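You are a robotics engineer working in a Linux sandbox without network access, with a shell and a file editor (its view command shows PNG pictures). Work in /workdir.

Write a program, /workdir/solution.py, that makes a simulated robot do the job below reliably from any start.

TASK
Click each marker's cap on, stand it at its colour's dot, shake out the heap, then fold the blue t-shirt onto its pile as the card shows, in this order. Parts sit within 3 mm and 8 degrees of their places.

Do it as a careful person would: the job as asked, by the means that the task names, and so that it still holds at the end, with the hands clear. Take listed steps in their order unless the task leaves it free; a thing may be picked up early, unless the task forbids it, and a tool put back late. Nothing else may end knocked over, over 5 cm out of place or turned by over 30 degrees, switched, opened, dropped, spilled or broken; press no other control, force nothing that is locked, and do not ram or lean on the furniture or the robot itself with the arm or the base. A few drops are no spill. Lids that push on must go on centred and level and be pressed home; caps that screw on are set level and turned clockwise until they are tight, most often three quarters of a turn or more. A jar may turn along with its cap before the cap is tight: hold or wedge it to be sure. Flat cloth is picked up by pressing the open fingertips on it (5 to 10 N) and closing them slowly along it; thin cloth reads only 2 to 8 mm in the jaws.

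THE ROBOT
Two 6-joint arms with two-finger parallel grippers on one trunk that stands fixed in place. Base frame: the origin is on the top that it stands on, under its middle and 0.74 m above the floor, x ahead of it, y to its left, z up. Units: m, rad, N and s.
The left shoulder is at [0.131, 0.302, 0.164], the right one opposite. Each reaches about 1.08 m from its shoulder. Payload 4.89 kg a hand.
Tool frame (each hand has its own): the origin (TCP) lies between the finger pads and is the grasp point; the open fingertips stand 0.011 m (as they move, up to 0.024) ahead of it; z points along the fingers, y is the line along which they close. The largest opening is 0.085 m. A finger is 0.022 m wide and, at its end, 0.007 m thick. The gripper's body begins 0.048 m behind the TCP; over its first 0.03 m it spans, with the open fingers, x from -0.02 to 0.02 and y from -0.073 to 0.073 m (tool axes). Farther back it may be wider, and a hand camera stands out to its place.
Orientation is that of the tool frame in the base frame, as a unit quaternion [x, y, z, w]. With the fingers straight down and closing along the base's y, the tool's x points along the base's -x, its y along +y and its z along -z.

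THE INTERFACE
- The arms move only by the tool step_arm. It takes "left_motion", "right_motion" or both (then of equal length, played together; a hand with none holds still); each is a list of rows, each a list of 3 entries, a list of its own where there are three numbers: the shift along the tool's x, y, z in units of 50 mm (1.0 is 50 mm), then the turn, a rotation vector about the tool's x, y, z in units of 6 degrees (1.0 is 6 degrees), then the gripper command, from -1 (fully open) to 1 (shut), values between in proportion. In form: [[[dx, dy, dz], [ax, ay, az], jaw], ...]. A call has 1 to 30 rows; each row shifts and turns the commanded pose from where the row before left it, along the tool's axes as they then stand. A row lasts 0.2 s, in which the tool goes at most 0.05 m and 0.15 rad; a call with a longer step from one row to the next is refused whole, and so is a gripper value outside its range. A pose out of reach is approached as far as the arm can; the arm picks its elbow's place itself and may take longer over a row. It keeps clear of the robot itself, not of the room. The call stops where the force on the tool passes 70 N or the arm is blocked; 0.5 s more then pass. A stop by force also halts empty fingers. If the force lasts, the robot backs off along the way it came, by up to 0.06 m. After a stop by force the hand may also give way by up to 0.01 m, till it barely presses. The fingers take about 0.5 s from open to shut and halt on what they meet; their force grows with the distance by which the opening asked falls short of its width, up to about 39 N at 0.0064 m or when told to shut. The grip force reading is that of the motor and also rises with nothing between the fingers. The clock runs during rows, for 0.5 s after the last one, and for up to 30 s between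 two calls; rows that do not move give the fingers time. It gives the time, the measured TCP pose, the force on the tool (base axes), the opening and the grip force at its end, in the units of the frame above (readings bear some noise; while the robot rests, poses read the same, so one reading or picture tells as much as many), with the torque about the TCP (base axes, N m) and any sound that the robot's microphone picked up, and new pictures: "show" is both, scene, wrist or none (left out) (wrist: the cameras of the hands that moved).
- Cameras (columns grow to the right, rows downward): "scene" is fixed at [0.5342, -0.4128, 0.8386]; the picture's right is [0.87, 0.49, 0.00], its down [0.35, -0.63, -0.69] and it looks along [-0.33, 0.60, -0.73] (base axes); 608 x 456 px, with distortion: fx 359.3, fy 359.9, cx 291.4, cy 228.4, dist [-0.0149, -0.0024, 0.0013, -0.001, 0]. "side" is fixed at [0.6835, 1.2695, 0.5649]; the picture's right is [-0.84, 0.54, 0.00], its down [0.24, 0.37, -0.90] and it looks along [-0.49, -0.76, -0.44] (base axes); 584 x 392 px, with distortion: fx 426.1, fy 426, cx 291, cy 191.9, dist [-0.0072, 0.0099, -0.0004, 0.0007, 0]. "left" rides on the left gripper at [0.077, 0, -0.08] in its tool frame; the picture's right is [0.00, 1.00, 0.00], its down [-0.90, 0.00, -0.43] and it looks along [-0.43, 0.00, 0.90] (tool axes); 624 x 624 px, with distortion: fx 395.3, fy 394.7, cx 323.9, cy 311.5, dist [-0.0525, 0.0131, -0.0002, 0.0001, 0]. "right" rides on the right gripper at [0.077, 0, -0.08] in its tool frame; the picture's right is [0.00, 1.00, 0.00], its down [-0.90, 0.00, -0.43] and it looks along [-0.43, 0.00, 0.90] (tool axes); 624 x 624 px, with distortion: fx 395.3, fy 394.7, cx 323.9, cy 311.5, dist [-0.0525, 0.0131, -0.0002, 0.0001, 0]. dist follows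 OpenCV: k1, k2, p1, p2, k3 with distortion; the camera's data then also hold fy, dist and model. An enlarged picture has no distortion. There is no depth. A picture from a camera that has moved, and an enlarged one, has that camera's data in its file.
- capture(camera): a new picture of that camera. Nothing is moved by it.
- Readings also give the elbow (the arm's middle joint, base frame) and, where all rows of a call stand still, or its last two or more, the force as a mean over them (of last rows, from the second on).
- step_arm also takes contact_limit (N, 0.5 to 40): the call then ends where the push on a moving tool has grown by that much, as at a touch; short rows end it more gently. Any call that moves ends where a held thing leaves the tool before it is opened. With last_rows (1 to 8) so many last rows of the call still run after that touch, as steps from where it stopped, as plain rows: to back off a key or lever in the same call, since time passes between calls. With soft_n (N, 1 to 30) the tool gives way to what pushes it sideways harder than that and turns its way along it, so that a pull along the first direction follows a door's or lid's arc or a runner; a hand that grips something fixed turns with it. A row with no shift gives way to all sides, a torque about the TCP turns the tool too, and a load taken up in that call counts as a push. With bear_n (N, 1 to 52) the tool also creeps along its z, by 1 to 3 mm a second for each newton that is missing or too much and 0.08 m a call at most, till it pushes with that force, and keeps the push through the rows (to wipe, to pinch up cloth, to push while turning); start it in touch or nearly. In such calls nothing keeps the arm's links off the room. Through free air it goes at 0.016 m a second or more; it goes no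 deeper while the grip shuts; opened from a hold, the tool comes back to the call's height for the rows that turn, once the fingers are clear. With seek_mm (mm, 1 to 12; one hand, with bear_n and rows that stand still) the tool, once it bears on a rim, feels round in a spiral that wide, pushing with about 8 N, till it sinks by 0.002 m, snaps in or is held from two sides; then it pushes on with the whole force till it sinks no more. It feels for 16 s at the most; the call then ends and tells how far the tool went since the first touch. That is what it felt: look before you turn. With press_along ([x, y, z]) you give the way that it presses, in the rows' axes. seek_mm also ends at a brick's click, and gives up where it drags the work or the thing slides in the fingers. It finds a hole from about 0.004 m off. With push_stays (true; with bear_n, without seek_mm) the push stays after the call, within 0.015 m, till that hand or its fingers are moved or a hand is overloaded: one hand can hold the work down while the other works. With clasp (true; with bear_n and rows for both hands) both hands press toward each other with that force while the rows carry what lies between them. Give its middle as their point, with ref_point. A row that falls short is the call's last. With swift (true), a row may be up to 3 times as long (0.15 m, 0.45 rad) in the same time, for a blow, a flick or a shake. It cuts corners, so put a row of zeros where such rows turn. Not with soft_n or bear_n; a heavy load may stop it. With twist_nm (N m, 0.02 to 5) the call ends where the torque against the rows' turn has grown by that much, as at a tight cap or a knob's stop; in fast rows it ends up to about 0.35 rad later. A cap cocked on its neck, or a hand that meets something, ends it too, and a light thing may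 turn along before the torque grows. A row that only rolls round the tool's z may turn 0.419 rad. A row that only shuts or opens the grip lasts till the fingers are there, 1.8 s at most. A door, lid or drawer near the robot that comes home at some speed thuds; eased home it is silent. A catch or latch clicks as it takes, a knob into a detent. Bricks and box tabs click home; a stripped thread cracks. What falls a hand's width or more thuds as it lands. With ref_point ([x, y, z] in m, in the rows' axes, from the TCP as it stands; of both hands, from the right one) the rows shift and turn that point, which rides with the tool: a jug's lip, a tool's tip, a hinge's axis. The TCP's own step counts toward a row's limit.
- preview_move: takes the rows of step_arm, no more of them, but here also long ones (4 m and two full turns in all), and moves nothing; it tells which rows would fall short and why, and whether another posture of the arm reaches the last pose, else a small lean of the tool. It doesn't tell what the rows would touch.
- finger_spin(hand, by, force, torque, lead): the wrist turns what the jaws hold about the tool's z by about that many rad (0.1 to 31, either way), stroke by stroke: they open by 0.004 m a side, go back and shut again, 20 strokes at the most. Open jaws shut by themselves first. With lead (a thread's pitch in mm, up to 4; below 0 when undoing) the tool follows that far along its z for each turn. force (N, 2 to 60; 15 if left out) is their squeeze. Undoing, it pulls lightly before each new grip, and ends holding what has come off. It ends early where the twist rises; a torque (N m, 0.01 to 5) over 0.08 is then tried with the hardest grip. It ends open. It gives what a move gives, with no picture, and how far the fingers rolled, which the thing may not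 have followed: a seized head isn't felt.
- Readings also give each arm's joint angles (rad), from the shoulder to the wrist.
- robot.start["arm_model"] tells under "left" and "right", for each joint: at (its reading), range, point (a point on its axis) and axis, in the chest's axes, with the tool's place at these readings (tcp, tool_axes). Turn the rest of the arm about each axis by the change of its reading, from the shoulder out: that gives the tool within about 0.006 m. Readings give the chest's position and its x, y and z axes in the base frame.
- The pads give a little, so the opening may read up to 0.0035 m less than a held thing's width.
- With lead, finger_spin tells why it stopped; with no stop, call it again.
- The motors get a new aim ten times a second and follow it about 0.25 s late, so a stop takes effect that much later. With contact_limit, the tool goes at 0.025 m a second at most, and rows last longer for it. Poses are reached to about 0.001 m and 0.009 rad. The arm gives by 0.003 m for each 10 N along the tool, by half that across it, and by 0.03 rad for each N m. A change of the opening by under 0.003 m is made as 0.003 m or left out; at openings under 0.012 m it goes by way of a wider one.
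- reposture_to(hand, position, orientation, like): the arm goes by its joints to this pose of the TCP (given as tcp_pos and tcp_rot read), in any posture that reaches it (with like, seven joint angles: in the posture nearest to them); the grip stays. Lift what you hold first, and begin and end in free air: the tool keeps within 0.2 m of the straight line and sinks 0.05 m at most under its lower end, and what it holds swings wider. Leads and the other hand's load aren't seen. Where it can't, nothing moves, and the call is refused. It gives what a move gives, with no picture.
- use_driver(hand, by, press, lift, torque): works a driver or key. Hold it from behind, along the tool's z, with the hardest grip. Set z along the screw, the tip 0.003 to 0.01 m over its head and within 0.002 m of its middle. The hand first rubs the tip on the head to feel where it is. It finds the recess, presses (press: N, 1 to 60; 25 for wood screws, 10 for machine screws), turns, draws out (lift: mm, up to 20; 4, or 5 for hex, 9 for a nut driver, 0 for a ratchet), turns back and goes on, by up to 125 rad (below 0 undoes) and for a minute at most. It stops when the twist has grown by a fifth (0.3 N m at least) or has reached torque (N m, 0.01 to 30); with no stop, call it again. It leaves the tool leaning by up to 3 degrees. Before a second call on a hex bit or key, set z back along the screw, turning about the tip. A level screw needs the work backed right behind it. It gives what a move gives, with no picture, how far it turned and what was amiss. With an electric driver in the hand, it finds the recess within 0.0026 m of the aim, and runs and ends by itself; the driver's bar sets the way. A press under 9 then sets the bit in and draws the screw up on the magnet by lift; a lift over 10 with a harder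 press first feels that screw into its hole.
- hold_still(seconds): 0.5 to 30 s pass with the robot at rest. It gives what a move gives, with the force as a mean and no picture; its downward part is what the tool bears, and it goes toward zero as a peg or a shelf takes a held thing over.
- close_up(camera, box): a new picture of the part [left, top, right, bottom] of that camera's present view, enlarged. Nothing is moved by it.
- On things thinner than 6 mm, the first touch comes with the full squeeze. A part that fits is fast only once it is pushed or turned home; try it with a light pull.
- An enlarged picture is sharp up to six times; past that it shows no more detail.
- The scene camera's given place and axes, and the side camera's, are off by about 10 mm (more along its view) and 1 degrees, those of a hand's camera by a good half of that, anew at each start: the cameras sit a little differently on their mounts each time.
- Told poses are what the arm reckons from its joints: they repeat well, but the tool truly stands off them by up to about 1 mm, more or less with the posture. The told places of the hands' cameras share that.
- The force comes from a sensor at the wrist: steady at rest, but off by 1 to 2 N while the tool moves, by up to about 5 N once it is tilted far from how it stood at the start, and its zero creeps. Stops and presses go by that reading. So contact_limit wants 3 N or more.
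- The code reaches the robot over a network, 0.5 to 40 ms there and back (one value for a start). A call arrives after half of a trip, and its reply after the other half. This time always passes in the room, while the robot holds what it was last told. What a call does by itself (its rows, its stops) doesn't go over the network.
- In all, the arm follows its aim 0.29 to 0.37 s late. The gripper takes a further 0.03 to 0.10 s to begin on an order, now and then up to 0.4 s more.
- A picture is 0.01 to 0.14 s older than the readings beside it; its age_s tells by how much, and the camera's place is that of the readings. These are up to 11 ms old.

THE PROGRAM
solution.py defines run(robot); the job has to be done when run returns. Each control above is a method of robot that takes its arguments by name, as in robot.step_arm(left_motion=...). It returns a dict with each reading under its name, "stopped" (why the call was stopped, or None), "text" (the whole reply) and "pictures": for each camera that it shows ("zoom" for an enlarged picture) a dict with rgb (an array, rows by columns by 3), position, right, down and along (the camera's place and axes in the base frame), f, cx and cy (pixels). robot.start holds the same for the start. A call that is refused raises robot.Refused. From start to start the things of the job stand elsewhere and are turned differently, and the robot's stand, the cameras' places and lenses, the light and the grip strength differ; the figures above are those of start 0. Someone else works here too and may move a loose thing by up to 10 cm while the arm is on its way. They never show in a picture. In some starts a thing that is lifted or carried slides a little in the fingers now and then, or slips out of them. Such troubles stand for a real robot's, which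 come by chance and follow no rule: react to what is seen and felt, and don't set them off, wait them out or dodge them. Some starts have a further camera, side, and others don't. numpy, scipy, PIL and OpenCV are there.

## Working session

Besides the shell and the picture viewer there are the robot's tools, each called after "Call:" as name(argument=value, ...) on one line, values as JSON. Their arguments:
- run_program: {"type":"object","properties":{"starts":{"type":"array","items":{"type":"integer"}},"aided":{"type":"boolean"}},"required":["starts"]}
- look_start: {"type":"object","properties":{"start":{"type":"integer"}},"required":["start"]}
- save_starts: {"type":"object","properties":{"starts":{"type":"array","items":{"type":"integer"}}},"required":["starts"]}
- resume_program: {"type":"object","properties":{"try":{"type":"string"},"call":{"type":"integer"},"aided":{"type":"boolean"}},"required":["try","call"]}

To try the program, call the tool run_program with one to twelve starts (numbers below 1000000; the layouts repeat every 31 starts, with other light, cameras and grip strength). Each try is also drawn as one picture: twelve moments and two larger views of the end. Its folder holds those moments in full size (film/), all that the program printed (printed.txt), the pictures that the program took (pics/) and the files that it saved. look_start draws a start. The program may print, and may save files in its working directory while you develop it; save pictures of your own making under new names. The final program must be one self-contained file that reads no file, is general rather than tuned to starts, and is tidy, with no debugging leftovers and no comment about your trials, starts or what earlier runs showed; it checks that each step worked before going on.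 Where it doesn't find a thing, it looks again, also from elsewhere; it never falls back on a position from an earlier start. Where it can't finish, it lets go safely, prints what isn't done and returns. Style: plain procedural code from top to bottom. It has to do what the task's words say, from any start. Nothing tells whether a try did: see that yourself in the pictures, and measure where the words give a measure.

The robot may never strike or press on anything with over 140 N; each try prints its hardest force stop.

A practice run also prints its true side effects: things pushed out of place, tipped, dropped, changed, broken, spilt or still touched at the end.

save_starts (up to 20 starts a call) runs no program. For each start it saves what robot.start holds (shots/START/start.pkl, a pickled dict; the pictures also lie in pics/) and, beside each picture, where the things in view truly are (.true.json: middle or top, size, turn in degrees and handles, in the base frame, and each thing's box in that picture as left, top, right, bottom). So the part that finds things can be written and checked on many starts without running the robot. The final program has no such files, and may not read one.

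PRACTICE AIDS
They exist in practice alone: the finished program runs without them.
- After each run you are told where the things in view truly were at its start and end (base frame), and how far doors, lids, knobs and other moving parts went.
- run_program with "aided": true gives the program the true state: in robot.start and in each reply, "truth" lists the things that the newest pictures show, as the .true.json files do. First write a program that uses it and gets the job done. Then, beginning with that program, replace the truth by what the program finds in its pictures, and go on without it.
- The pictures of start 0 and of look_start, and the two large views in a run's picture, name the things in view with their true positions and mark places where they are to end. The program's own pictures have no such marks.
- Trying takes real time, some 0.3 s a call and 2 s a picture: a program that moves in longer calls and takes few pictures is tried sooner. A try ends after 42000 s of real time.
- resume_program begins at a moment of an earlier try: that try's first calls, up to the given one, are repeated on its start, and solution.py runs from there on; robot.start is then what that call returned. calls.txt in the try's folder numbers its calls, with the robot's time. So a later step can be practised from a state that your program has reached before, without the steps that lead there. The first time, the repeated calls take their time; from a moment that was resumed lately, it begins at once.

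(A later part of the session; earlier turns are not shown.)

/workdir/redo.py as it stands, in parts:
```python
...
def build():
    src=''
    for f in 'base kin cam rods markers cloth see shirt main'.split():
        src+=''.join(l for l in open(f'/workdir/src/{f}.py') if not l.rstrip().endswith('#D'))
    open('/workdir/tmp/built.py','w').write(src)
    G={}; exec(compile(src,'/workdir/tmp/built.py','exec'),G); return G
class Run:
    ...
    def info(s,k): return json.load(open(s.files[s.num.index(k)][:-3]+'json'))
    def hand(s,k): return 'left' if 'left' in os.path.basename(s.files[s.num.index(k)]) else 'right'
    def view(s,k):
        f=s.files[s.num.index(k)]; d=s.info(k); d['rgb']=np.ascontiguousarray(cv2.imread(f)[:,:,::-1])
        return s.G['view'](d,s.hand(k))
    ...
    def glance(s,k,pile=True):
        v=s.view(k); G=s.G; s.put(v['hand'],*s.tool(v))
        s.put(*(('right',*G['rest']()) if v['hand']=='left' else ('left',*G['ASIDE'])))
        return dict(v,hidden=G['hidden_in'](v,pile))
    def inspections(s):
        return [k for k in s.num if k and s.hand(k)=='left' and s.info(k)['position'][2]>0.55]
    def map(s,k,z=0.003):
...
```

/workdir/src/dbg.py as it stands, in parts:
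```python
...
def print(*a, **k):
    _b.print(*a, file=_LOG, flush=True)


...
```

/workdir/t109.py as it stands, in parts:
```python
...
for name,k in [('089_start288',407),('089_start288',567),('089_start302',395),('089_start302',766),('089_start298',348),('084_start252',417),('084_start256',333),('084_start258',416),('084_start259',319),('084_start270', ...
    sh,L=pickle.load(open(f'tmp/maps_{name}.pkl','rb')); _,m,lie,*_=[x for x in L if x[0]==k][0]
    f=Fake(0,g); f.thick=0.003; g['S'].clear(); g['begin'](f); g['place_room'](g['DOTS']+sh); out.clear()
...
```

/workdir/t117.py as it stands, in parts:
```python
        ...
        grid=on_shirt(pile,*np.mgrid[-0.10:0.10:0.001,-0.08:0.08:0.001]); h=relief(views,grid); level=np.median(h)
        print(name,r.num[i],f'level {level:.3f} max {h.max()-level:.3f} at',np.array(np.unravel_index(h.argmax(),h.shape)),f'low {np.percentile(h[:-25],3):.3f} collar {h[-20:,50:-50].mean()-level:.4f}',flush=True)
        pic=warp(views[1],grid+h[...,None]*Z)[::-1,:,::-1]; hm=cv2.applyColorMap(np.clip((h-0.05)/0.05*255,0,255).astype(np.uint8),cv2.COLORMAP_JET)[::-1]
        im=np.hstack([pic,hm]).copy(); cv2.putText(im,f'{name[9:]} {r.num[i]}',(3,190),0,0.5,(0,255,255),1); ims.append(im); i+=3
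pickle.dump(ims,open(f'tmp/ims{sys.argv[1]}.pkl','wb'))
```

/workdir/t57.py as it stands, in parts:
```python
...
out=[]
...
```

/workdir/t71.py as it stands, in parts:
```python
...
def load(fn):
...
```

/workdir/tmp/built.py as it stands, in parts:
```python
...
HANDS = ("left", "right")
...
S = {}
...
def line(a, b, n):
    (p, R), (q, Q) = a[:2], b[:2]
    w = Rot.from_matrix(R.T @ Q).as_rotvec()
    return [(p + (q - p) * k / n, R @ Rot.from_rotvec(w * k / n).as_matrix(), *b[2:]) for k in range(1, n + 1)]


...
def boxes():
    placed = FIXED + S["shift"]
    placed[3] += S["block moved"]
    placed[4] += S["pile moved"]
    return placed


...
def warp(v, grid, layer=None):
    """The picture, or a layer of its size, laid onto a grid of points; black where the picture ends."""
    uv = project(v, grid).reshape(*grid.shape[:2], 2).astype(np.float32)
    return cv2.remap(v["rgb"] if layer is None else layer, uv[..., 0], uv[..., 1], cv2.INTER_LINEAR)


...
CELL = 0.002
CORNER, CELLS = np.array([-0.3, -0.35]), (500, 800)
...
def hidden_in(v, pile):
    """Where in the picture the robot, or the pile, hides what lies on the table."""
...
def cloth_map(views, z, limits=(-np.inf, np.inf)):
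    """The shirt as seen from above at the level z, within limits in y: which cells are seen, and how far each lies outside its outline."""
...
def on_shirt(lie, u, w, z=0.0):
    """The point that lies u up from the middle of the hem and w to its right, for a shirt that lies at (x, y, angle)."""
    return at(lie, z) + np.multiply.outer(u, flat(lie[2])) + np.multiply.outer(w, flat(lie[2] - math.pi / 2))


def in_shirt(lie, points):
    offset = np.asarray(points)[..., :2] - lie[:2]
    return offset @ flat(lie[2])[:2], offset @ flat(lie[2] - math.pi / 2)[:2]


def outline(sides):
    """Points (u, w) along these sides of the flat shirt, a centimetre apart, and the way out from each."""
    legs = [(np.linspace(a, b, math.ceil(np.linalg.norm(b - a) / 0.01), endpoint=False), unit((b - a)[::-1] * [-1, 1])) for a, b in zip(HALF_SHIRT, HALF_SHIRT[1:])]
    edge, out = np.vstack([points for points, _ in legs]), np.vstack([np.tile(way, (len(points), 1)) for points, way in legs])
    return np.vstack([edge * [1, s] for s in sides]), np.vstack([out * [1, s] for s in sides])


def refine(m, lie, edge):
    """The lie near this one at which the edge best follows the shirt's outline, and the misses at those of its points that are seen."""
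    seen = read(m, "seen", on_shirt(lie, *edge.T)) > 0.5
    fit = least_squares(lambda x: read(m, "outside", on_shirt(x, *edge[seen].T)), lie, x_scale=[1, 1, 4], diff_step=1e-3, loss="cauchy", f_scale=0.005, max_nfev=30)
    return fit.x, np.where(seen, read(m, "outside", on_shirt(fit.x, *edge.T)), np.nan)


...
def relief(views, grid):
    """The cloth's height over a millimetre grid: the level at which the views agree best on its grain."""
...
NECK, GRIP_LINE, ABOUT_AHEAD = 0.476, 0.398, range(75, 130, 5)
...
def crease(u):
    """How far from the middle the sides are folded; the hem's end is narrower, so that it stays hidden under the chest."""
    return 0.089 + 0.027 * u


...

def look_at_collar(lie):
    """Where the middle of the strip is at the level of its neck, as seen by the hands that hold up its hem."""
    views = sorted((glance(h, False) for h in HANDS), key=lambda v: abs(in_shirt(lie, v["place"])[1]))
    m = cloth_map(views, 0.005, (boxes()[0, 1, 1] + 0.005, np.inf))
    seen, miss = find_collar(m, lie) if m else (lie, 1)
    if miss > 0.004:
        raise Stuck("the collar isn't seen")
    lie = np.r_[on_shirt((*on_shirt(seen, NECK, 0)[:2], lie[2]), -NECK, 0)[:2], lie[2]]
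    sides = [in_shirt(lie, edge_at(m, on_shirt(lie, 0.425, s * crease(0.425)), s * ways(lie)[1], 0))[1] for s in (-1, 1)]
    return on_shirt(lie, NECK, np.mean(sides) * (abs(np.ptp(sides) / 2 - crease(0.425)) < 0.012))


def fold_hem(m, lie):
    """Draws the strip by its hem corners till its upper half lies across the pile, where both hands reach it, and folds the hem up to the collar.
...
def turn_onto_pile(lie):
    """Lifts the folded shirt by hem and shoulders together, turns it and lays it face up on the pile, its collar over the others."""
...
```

View /workdir/tmp/a.png

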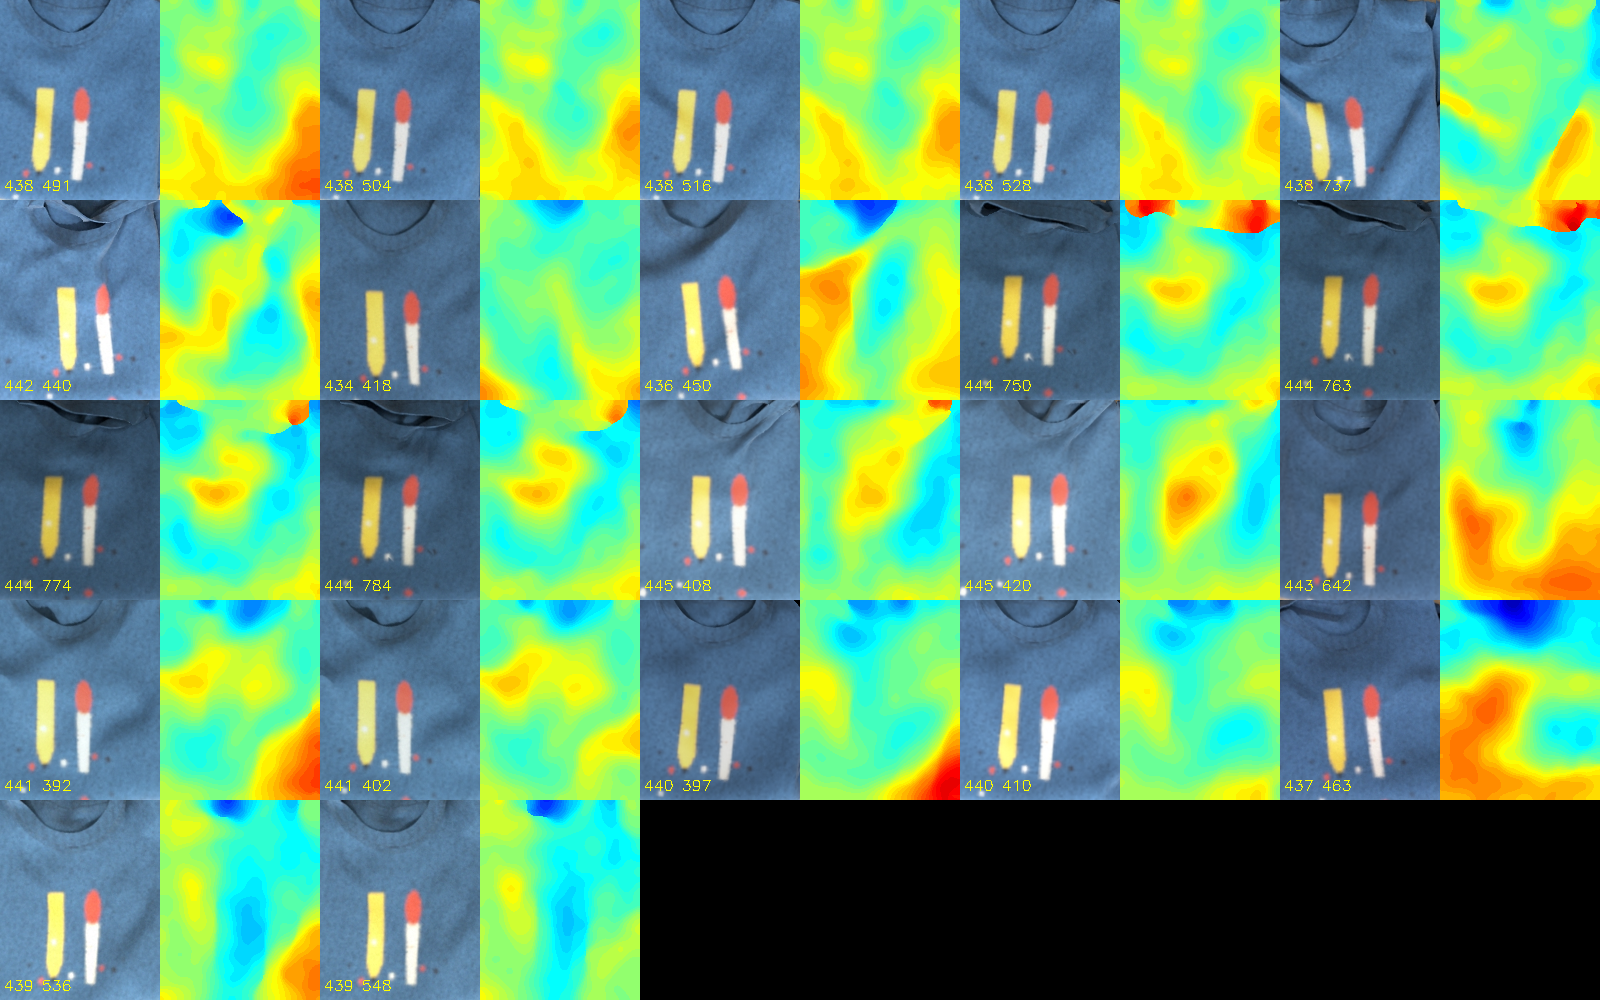

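```bash
cd /workdir && cat > t118.py <<'E'
from redo import *
np.set_printoptions(precision=3,suppress=True,linewidth=200)
G=build(); globals().update({k:v for k,v in G.items() if k[0]!='_'}); ims=[]
r=Run('094_start438',G); sh=S['shift']
tops=[k for k in r.num if k and r.hand(k)=='right' and np.linalg.norm(np.array(r.info(k)['position'])-sh-[0.37,0.05,0.45])<0.11 and abs(r.info(k)['position'][2]-0.447)<0.01]
a=[k for k in tops if k<489][-1]
m0=cloth_map([r.glance(a,False)],0.047,(-np.inf,boxes()[0,1,1]+0.03))
(x,y),size,angle=cv2.minAreaRect((m0['points']*1000).astype(np.float32)); pile=np.array([x/1000,y/1000,(135+(angle+45)%90)*np.pi/180]); print(pile,size)
for k in (491,504,516,528):
    i=r.num.index(k); views=[r.glance(k,False) for k in r.num[i:i+3]]
    grid=on_shirt(pile,*np.mgrid[-0.10:0.10:0.001,-0.08:0.08:0.001]); h=relief(views,grid); level=np.median(h)
    print(r.num[i],f'level {level:.3f} max {h.max()-level:.3f} at',np.array(np.unravel_index(h.argmax(),h.shape)),f'low {np.percentile(h[:-25],3):.3f} collar {h[-20:,50:-50].mean()-level:.4f}',flush=True)
    ims.append(np.hstack([warp(v,grid+0.077*Z)[::-1,:,::-1] for v in views]+[cv2.applyColorMap(np.clip((h-0.05)/0.05*255,0,255).astype(np.uint8),cv2.COLORMAP_JET)[::-1]]))
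top=np.vstack([np.hstack(ims[:2]),np.hstack(ims[2:])])
cv2.imwrite('tmp/a.png',np.vstack([top,cv2.resize(np.hstack([v['rgb'][:,:,::-1] for v in views]),(1280,427))]))
E
python t118.py; sed -n 455,505p runs/094_start438/calls.txt | awk '{printf "%s:%s:%s ", $1,$2,substr($4,1,4)}'
```

```text
[0.351 0.184 3.169] (227.8087158203125, 202.08837890625)
491 level 0.077 max 0.022 at [  0 153] low 0.071 collar -0.0022
504 level 0.077 max 0.024 at [  0 148] low 0.071 collar -0.0017
516 level 0.078 max 0.018 at [  4 152] low 0.072 collar -0.0019
528 level 0.077 max 0.022 at [  0 153] low 0.071 collar -0.0008
455:966.2:step 456:967.4:step 457:968.6:step 458:969.8:step 459:971.4:step 460:976.2:step 461:976.3:capt 462:977.9:step 463:977.9:capt 464:979.7:step 465:979.7:capt 466:983.8:step 467:985.2:step 468:986.4:step 469:987.6:step 470:988.8:step 471:990.4:step 472:995.2:step 473:995.2:capt 474:996.9:step 475:996.9:capt 476:998.7:step 477:998.7:capt 478:1001.4:step 479:1003.0:step 480:1005.8:step 481:1005.8:capt 482:1008.8:step 483:1011.0:step 484:1011.0:capt 485:1013.4:step 486:1013.4:capt 487:1015.0:step 488:1015.1:capt 489:1016.9:step 490:1016.9:capt 491:1020.0:step 492:1025.2:step 493:1026.6:step 494:1027.8:step 495:1029.0:step 496:1030.2:step 497:1038.4:step 498:1043.8:step 499:1046.7:step 500:1050.3:step 501:1050.3:capt 502:1053.2:step 503:1054.0:step 504:1054.1:capt 505:1058.4:step 
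```

View /workdir/tmp/a.png

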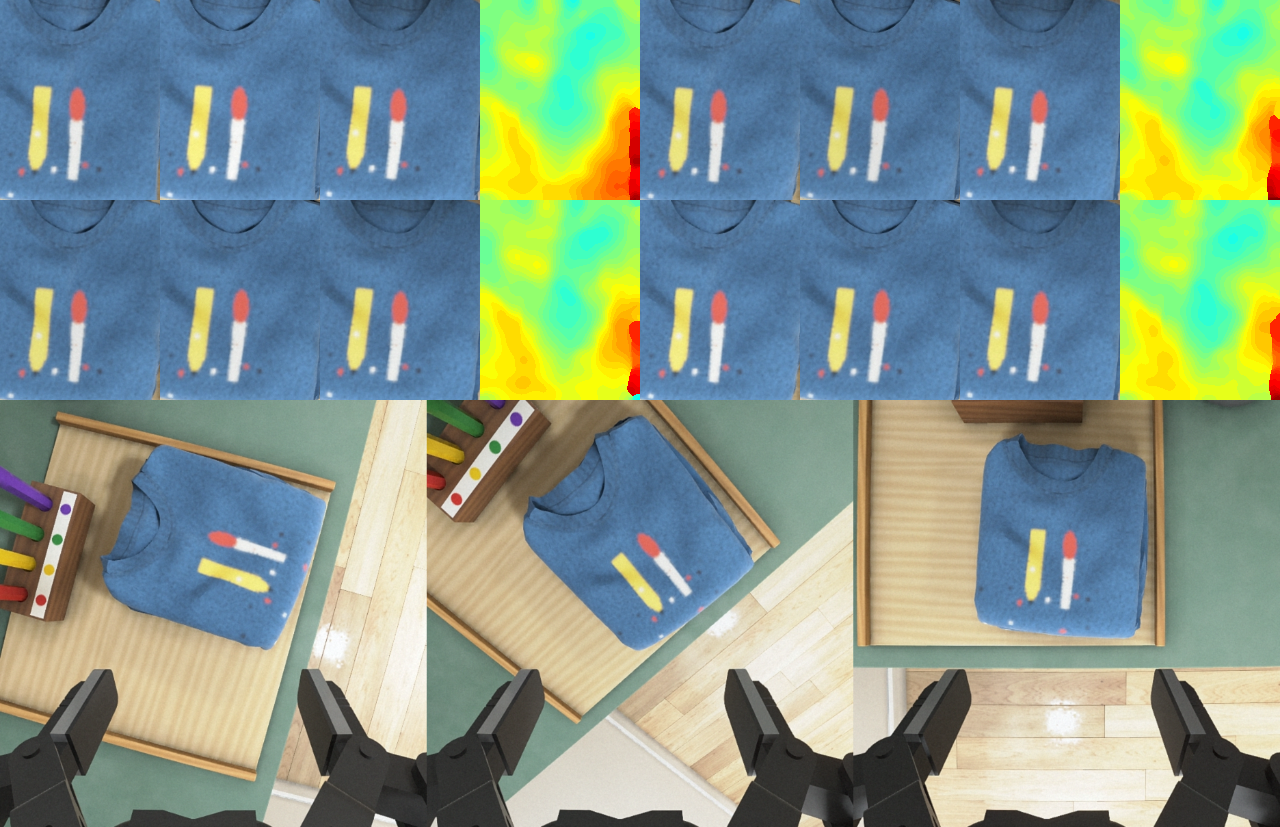

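```bash
cd /workdir && cat > t119.py <<'E'
"""replay fold_hem and turn_onto_pile from pictures"""
from redo import *
import pickle
np.set_printoptions(precision=3,suppress=True,linewidth=250)
G=build(); globals().update({k:v for k,v in G.items() if k[0]!='_'})
def lean(R): return f"({(math.atan2(-R[0,1],R[1,1])*57.3+180)%360:.0f},{math.asin(R[2,0])*57.3:.0f})"
plan0=G['plan']; out=[]
def plan(given,closing=None,slant=0,spacing=0.09):
    legs=plan0(given,closing,slant,spacing)
    if spacing==0.09: out.extend('    '+h[0]+''.join(lean(l[-1][h][1]) for l in legs[1:]) for h in HANDS)
    return legs
G['plan']=plan; look0=G['look_at_collar']; ims=[]
for a in sys.argv[2:]:
    name,b=a.split(':'); b=int(b); r=Run(name,G); sh=S['shift']
    L=[x for x in pickle.load(open(f'tmp/maps_{name}.pkl','rb'))[1] if x[0]<b]
    lie=L[-3][2]; u,w=outline([1,-1])[0].T
    l1,_=refine(L[-2][1],lie,np.c_[u,np.clip(w,0.002-crease(u),1)]); l2,_=refine(L[-1][1],l1,np.c_[u,np.clip(w,0.002-crease(u),crease(u)-0.002)])
    ks=[k for k in r.num if L[-1][0]<k<b][1:]
    m0=cloth_map([r.glance(ks[0],False)],0.047,(-np.inf,boxes()[0,1,1]+0.03))
    (x,y),size,angle=cv2.minAreaRect((m0['points']*1000).astype(np.float32)); S['pile']=np.array([x/1000,y/1000,(135+(angle+45)%90)*np.pi/180])
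    vs={r.hand(k):r.view(k) for k in ks[1:3]}; r.fake.thick=0.007
    G['glance']=lambda h,pile=True: dict(vs[h],hidden=hidden_in(vs[h],pile))
    def look(l):
        n=look0(l); out.append(f'    neck {np.array(in_shirt(l,n))-[NECK,0]}')
        m=cloth_map(sorted((G['glance'](h,False) for h in HANDS),key=lambda v: abs(in_shirt(l, v["place"])[1])),0.005)
        q=((on_shirt(l,*np.mgrid[0.53:0.33:-0.001,-0.15:0.15:0.001])[...,:2]-CORNER)/CELL).astype(np.float32)
        im=cv2.remap(m['rgb'],q[...,1],q[...,0],cv2.INTER_CUBIC)[:,:,::-1].copy(); uu,ww=in_shirt(l,n); cv2.circle(im,(int(ww*1000+150),int(530-uu*1000)),3,(0,0,255),-1)
        for s in (-1,1): cv2.line(im,(int(ww*1000+150+s*65),int(524-uu*1000)),(int(ww*1000+150+s*87),int(524-uu*1000)),(0,0,255),1)
        cv2.putText(im,a[9:],(3,14),0,0.5,(0,0,255),1); ims.append(im); return n
    G['look_at_collar']=look; out.clear()
    d=fold_hem(L[-1][1],l2); turn_onto_pile(d)
    print(a[9:],sh[1].round(2),'strip',l2*[1,1,57.3],'drawn',np.array(in_shirt(S['pile'],on_shirt(d,NECK,0))),round(d[2]*57.3),'pile',round(S['pile'][2]*57.3,1),*out,sep='\n' if 0 else ' ',flush=True)
pickle.dump(ims,open(f'tmp/ims{sys.argv[1]}.pkl','wb'))
E
cat > join.py <<'E'
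import pickle,numpy as np,cv2,sys
ims=sum([pickle.load(open(f'/workdir/tmp/ims{i}.pkl','rb')) for i in (1,2)],[]); n=int(sys.argv[1]); ims+=[np.zeros_like(ims[0])]*(-len(ims)%n)
cv2.imwrite('/workdir/tmp/a.png',np.vstack([np.hstack(ims[i:i+n]) for i in range(0,len(ims),n)]))
E
(python t119.py 1 094_start438:489 094_start438:735 094_start442:438 094_start444:472 094_start444:748 094_start445:406 > tmp/o1 2>&1 & python t119.py 2 094_start443:640 094_start441:390 094_start440:395 094_start437:461 094_start439:534 094_start434:416 > tmp/o2 2>&1; wait); cat tmp/o1 tmp/o2 | grep -v '^!!' | sed 's/     /\n  /g'; python join.py 6
```

```text
438:489 0.1 strip [  0.326   0.366 102.407] drawn [0.002 0.073] 94 pile 181.6
  l(197,32)(197,30)(229,30)(229,30)(211,30)(184,30)(139,30)(139,30)(139,30)
  r(147,15)(147,15)(139,0)(139,0)(157,0)(184,0)(229,0)(229,0)(229,0)
  neck [-0.021 -0.008]
  l(229,30)(229,30)(211,30)(184,30)(149,30)(139,30)(139,30)(139,30)
  r(139,0)(139,0)(157,0)(184,0)(219,0)(229,0)(229,0)(229,0)
  l(184,0)(184,0)(184,0)(138,0)(92,0)(92,0)(92,0)(92,0)(92,0)(92,15)(92,15)
  r(4,-15)(4,-15)(4,-15)(318,-15)(272,-15)(272,-15)(272,-15)(272,-15)(272,-15)(272,-15)(272,-15)
438:735 0.1 strip [ 0.284  0.359 96.826] drawn [-0.026  0.073] 91 pile 180.0
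  l(172,48)(152,58)(187,30)(227,30)(209,30)(182,30)(137,30)(137,30)(137,30)
  r(142,45)(142,58)(137,30)(137,0)(155,0)(182,0)(227,0)(227,0)(227,0)
  neck [-0.021  0.023]
  l(227,30)(227,30)(208,30)(181,30)(146,30)(136,30)(136,30)(136,30)
  r(137,0)(137,15)(154,15)(181,0)(216,0)(226,0)(226,0)(226,0)
  l(181,-0)(181,0)(181,0)(136,0)(90,0)(90,0)(90,0)(90,0)(90,0)(90,15)(90,15)
  r(1,-15)(1,-15)(1,-15)(316,-15)(270,-15)(270,-15)(270,-15)(270,-15)(270,-15)(270,-30)(270,-30)
442:438 0.1 strip [  0.354   0.369 101.081] drawn [0.011 0.073] 94 pile 181.1
  l(236,30)(236,30)(228,30)(228,30)(210,30)(183,30)(138,30)(138,30)(138,30)
  r(146,15)(146,30)(138,15)(138,0)(156,0)(183,0)(228,0)(228,0)(228,0)
  neck [-0.009 -0.018]
  l(228,30)(228,30)(211,30)(184,30)(149,30)(139,30)(139,30)(139,30)
  r(138,0)(138,15)(157,15)(184,0)(219,0)(229,0)(229,0)(229,0)
  l(184,-0)(184,0)(184,0)(137,0)(91,0)(91,0)(91,0)(91,0)(91,0)(91,15)(91,15)
  r(4,-15)(4,-15)(4,-15)(317,-15)(271,-15)(271,-15)(271,-15)(271,-15)(271,-15)(271,-15)(271,-15)
444:472 0.1 strip [  0.333   0.363 103.249] drawn [0.033 0.073] 94 pile 181.0
  l(198,17)(198,30)(228,30)(228,30)(210,30)(183,30)(138,30)(138,30)(138,30)
  r(128,16)(148,15)(138,0)(138,0)(156,0)(183,0)(228,0)(228,0)(228,0)
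  neck [ 0.    -0.042]
  l(228,30)(228,30)(211,30)(184,30)(149,30)(139,30)(139,30)(139,30)
  r(138,0)(138,0)(157,15)(184,0)(219,0)(229,0)(229,0)(229,0)
  l(184,-0)(184,0)(184,0)(138,0)(91,0)(91,0)(91,0)(91,0)(91,0)(91,15)(91,15)
  r(4,-15)(4,-15)(4,-15)(318,-15)(271,-15)(271,-15)(271,-15)(271,-15)(271,-15)(271,-15)(271,-15)
444:748 0.1 strip [  0.348   0.386 106.76 ] drawn [0.007 0.073] 92 pile 180.0
  l(242,15)(242,15)(227,15)(227,15)(209,15)(182,15)(137,15)(137,15)(137,15)
  r(132,31)(132,30)(117,15)(137,0)(155,0)(182,0)(227,-15)(227,-15)(227,-15)
  neck [ 0.    -0.014]
  l(227,15)(227,15)(209,30)(182,30)(147,30)(137,30)(137,30)(137,30)
  r(137,0)(137,15)(155,15)(182,0)(217,0)(227,0)(227,0)(227,0)
  l(182,-0)(182,0)(182,0)(136,0)(90,0)(90,0)(90,0)(90,0)(90,0)(90,15)(90,15)
  r(2,-15)(2,-15)(2,-15)(316,-15)(270,-15)(270,-15)(270,-15)(270,-15)(270,-15)(290,-15)(290,-15)
445:406 0.1 strip [  0.356   0.377 101.347] drawn [-0.011  0.073] 93 pile 181.1
  l(236,30)(236,30)(228,30)(228,30)(210,30)(183,30)(138,30)(138,30)(138,30)
  r(146,15)(146,15)(138,0)(138,0)(156,0)(183,0)(228,0)(228,0)(228,0)
  neck [-0.003  0.006]
  l(228,30)(228,30)(210,30)(183,30)(148,30)(138,30)(138,30)(138,30)
  r(138,0)(138,15)(156,15)(183,0)(218,0)(228,0)(228,0)(228,0)
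  l(183,0)(183,0)(183,0)(137,0)(91,0)(91,0)(91,0)(91,0)(91,0)(91,15)(91,15)
  r(3,-15)(3,-15)(3,-15)(317,-15)(271,-15)(271,-15)(271,-15)(271,-15)(271,-15)(271,-15)(271,-15)
443:640 0.1 strip [  0.334   0.372 107.223] drawn [0.007 0.073] 94 pile 181.1
  l(202,32)(202,30)(228,30)(228,30)(210,30)(183,30)(138,30)(138,30)(138,30)
  r(132,16)(152,15)(138,0)(138,0)(156,0)(183,0)(228,0)(228,0)(228,0)
  neck [-0.018 -0.014]
  l(228,30)(228,30)(211,30)(184,30)(149,30)(139,30)(139,30)(139,30)
  r(138,0)(138,0)(157,15)(184,0)(219,0)(229,0)(229,0)(229,0)
  l(184,-0)(184,0)(184,0)(137,0)(91,0)(91,0)(91,0)(91,0)(91,0)(91,15)(91,15)
  r(4,-15)(4,-15)(4,-15)(317,-15)(271,-15)(271,-15)(271,-15)(271,-15)(271,-15)(271,-15)(271,-15)
441:390 -0.0 strip [ 0.289  0.288 92.356] drawn [-0.012  0.073] 93 pile 181.1
  l(207,31)(207,30)(228,30)(228,30)(210,30)(183,30)(138,30)(138,30)(138,30)
  r(137,30)(137,30)(138,0)(138,0)(156,0)(183,0)(228,0)(228,0)(228,0)
  neck [-0.009  0.008]
  l(228,30)(228,30)(210,30)(183,30)(148,30)(138,30)(138,30)(138,30)
  r(138,0)(138,0)(156,0)(183,0)(218,0)(228,0)(228,0)(228,0)
  l(183,-0)(183,0)(183,0)(137,0)(91,0)(91,0)(91,0)(91,0)(91,0)(91,0)(91,0)
  r(3,-15)(3,-15)(3,-15)(317,-15)(271,-15)(271,-15)(271,-15)(271,-15)(271,-15)(271,-15)(271,-15)
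440:395 -0.0 strip [ 0.337  0.307 98.422] drawn [0.005 0.073] 93 pile 181.1
  l(233,30)(233,30)(228,30)(228,30)(210,30)(183,30)(138,30)(138,30)(138,30)
  r(143,30)(143,30)(138,0)(138,0)(156,0)(183,0)(228,0)(228,0)(228,0)
  neck [-0.009 -0.012]
  l(228,30)(228,30)(210,30)(183,30)(148,30)(138,30)(138,30)(138,30)
  r(138,0)(138,0)(156,0)(183,0)(218,0)(228,0)(228,0)(228,0)
  l(183,-0)(183,0)(183,0)(137,0)(91,0)(91,0)(91,0)(91,0)(91,0)(91,0)(91,0)
  r(3,-15)(3,-15)(3,-15)(317,-15)(271,-15)(271,-15)(271,-15)(271,-15)(271,-15)(271,-15)(271,-15)
437:461 0.05 strip [  0.37    0.309 101.859] drawn [0.001 0.073] 94 pile 181.5
  l(237,30)(237,30)(229,30)(229,30)(211,30)(184,30)(139,30)(139,30)(139,30)
  r(147,0)(147,0)(139,0)(139,0)(157,0)(184,0)(229,0)(229,0)(229,0)
  neck [ 0.009 -0.008]
  l(229,30)(229,30)(211,30)(184,30)(149,30)(139,30)(139,30)(139,30)
  r(139,0)(139,0)(157,0)(184,0)(219,0)(229,0)(229,0)(229,0)
  l(184,0)(184,0)(184,0)(138,0)(92,0)(92,0)(92,0)(92,0)(92,0)(92,0)(92,0)
  r(4,-15)(4,-15)(4,-15)(318,-15)(272,-15)(272,-15)(272,-15)(272,-15)(272,-15)(272,-15)(272,-15)
439:534 -0.0 strip [  0.333   0.313 103.906] drawn [-0.01   0.073] 93 pile 181.0
  l(219,31)(239,30)(228,30)(228,30)(210,30)(183,30)(138,30)(138,30)(138,30)
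  r(149,30)(149,30)(138,0)(138,0)(156,0)(183,0)(228,0)(228,0)(228,0)
  neck [-0.006  0.005]
  l(228,30)(228,30)(210,30)(183,30)(148,30)(138,30)(138,30)(138,30)
  r(138,0)(138,0)(156,0)(183,0)(218,0)(228,0)(228,0)(228,0)
  l(183,-0)(183,0)(183,0)(137,0)(91,0)(91,0)(91,0)(91,0)(91,0)(91,0)(91,0)
  r(3,-15)(3,-15)(3,-15)(317,-15)(271,-15)(271,-15)(271,-15)(271,-15)(271,-15)(271,-15)(271,-15)
434:416 0.0 strip [ 0.325  0.305 99.26 ] drawn [-0.006  0.073] 93 pile 181.1
  l(214,31)(234,30)(228,30)(228,30)(210,30)(183,30)(138,30)(138,30)(138,30)
  r(144,30)(144,30)(138,0)(138,0)(156,0)(183,0)(228,0)(228,0)(228,0)
  neck [-0.003  0.001]
  l(228,30)(228,30)(210,30)(183,30)(148,30)(138,30)(138,30)(138,30)
  r(138,0)(138,0)(156,0)(183,0)(218,0)(228,0)(228,0)(228,0)
  l(183,0)(183,0)(183,0)(137,0)(91,0)(91,0)(91,0)(91,0)(91,0)(91,0)(91,0)
  r(3,-15)(3,-15)(3,-15)(317,-15)(271,-15)(271,-15)(271,-15)(271,-15)(271,-15)(271,-15)(271,-15)
```

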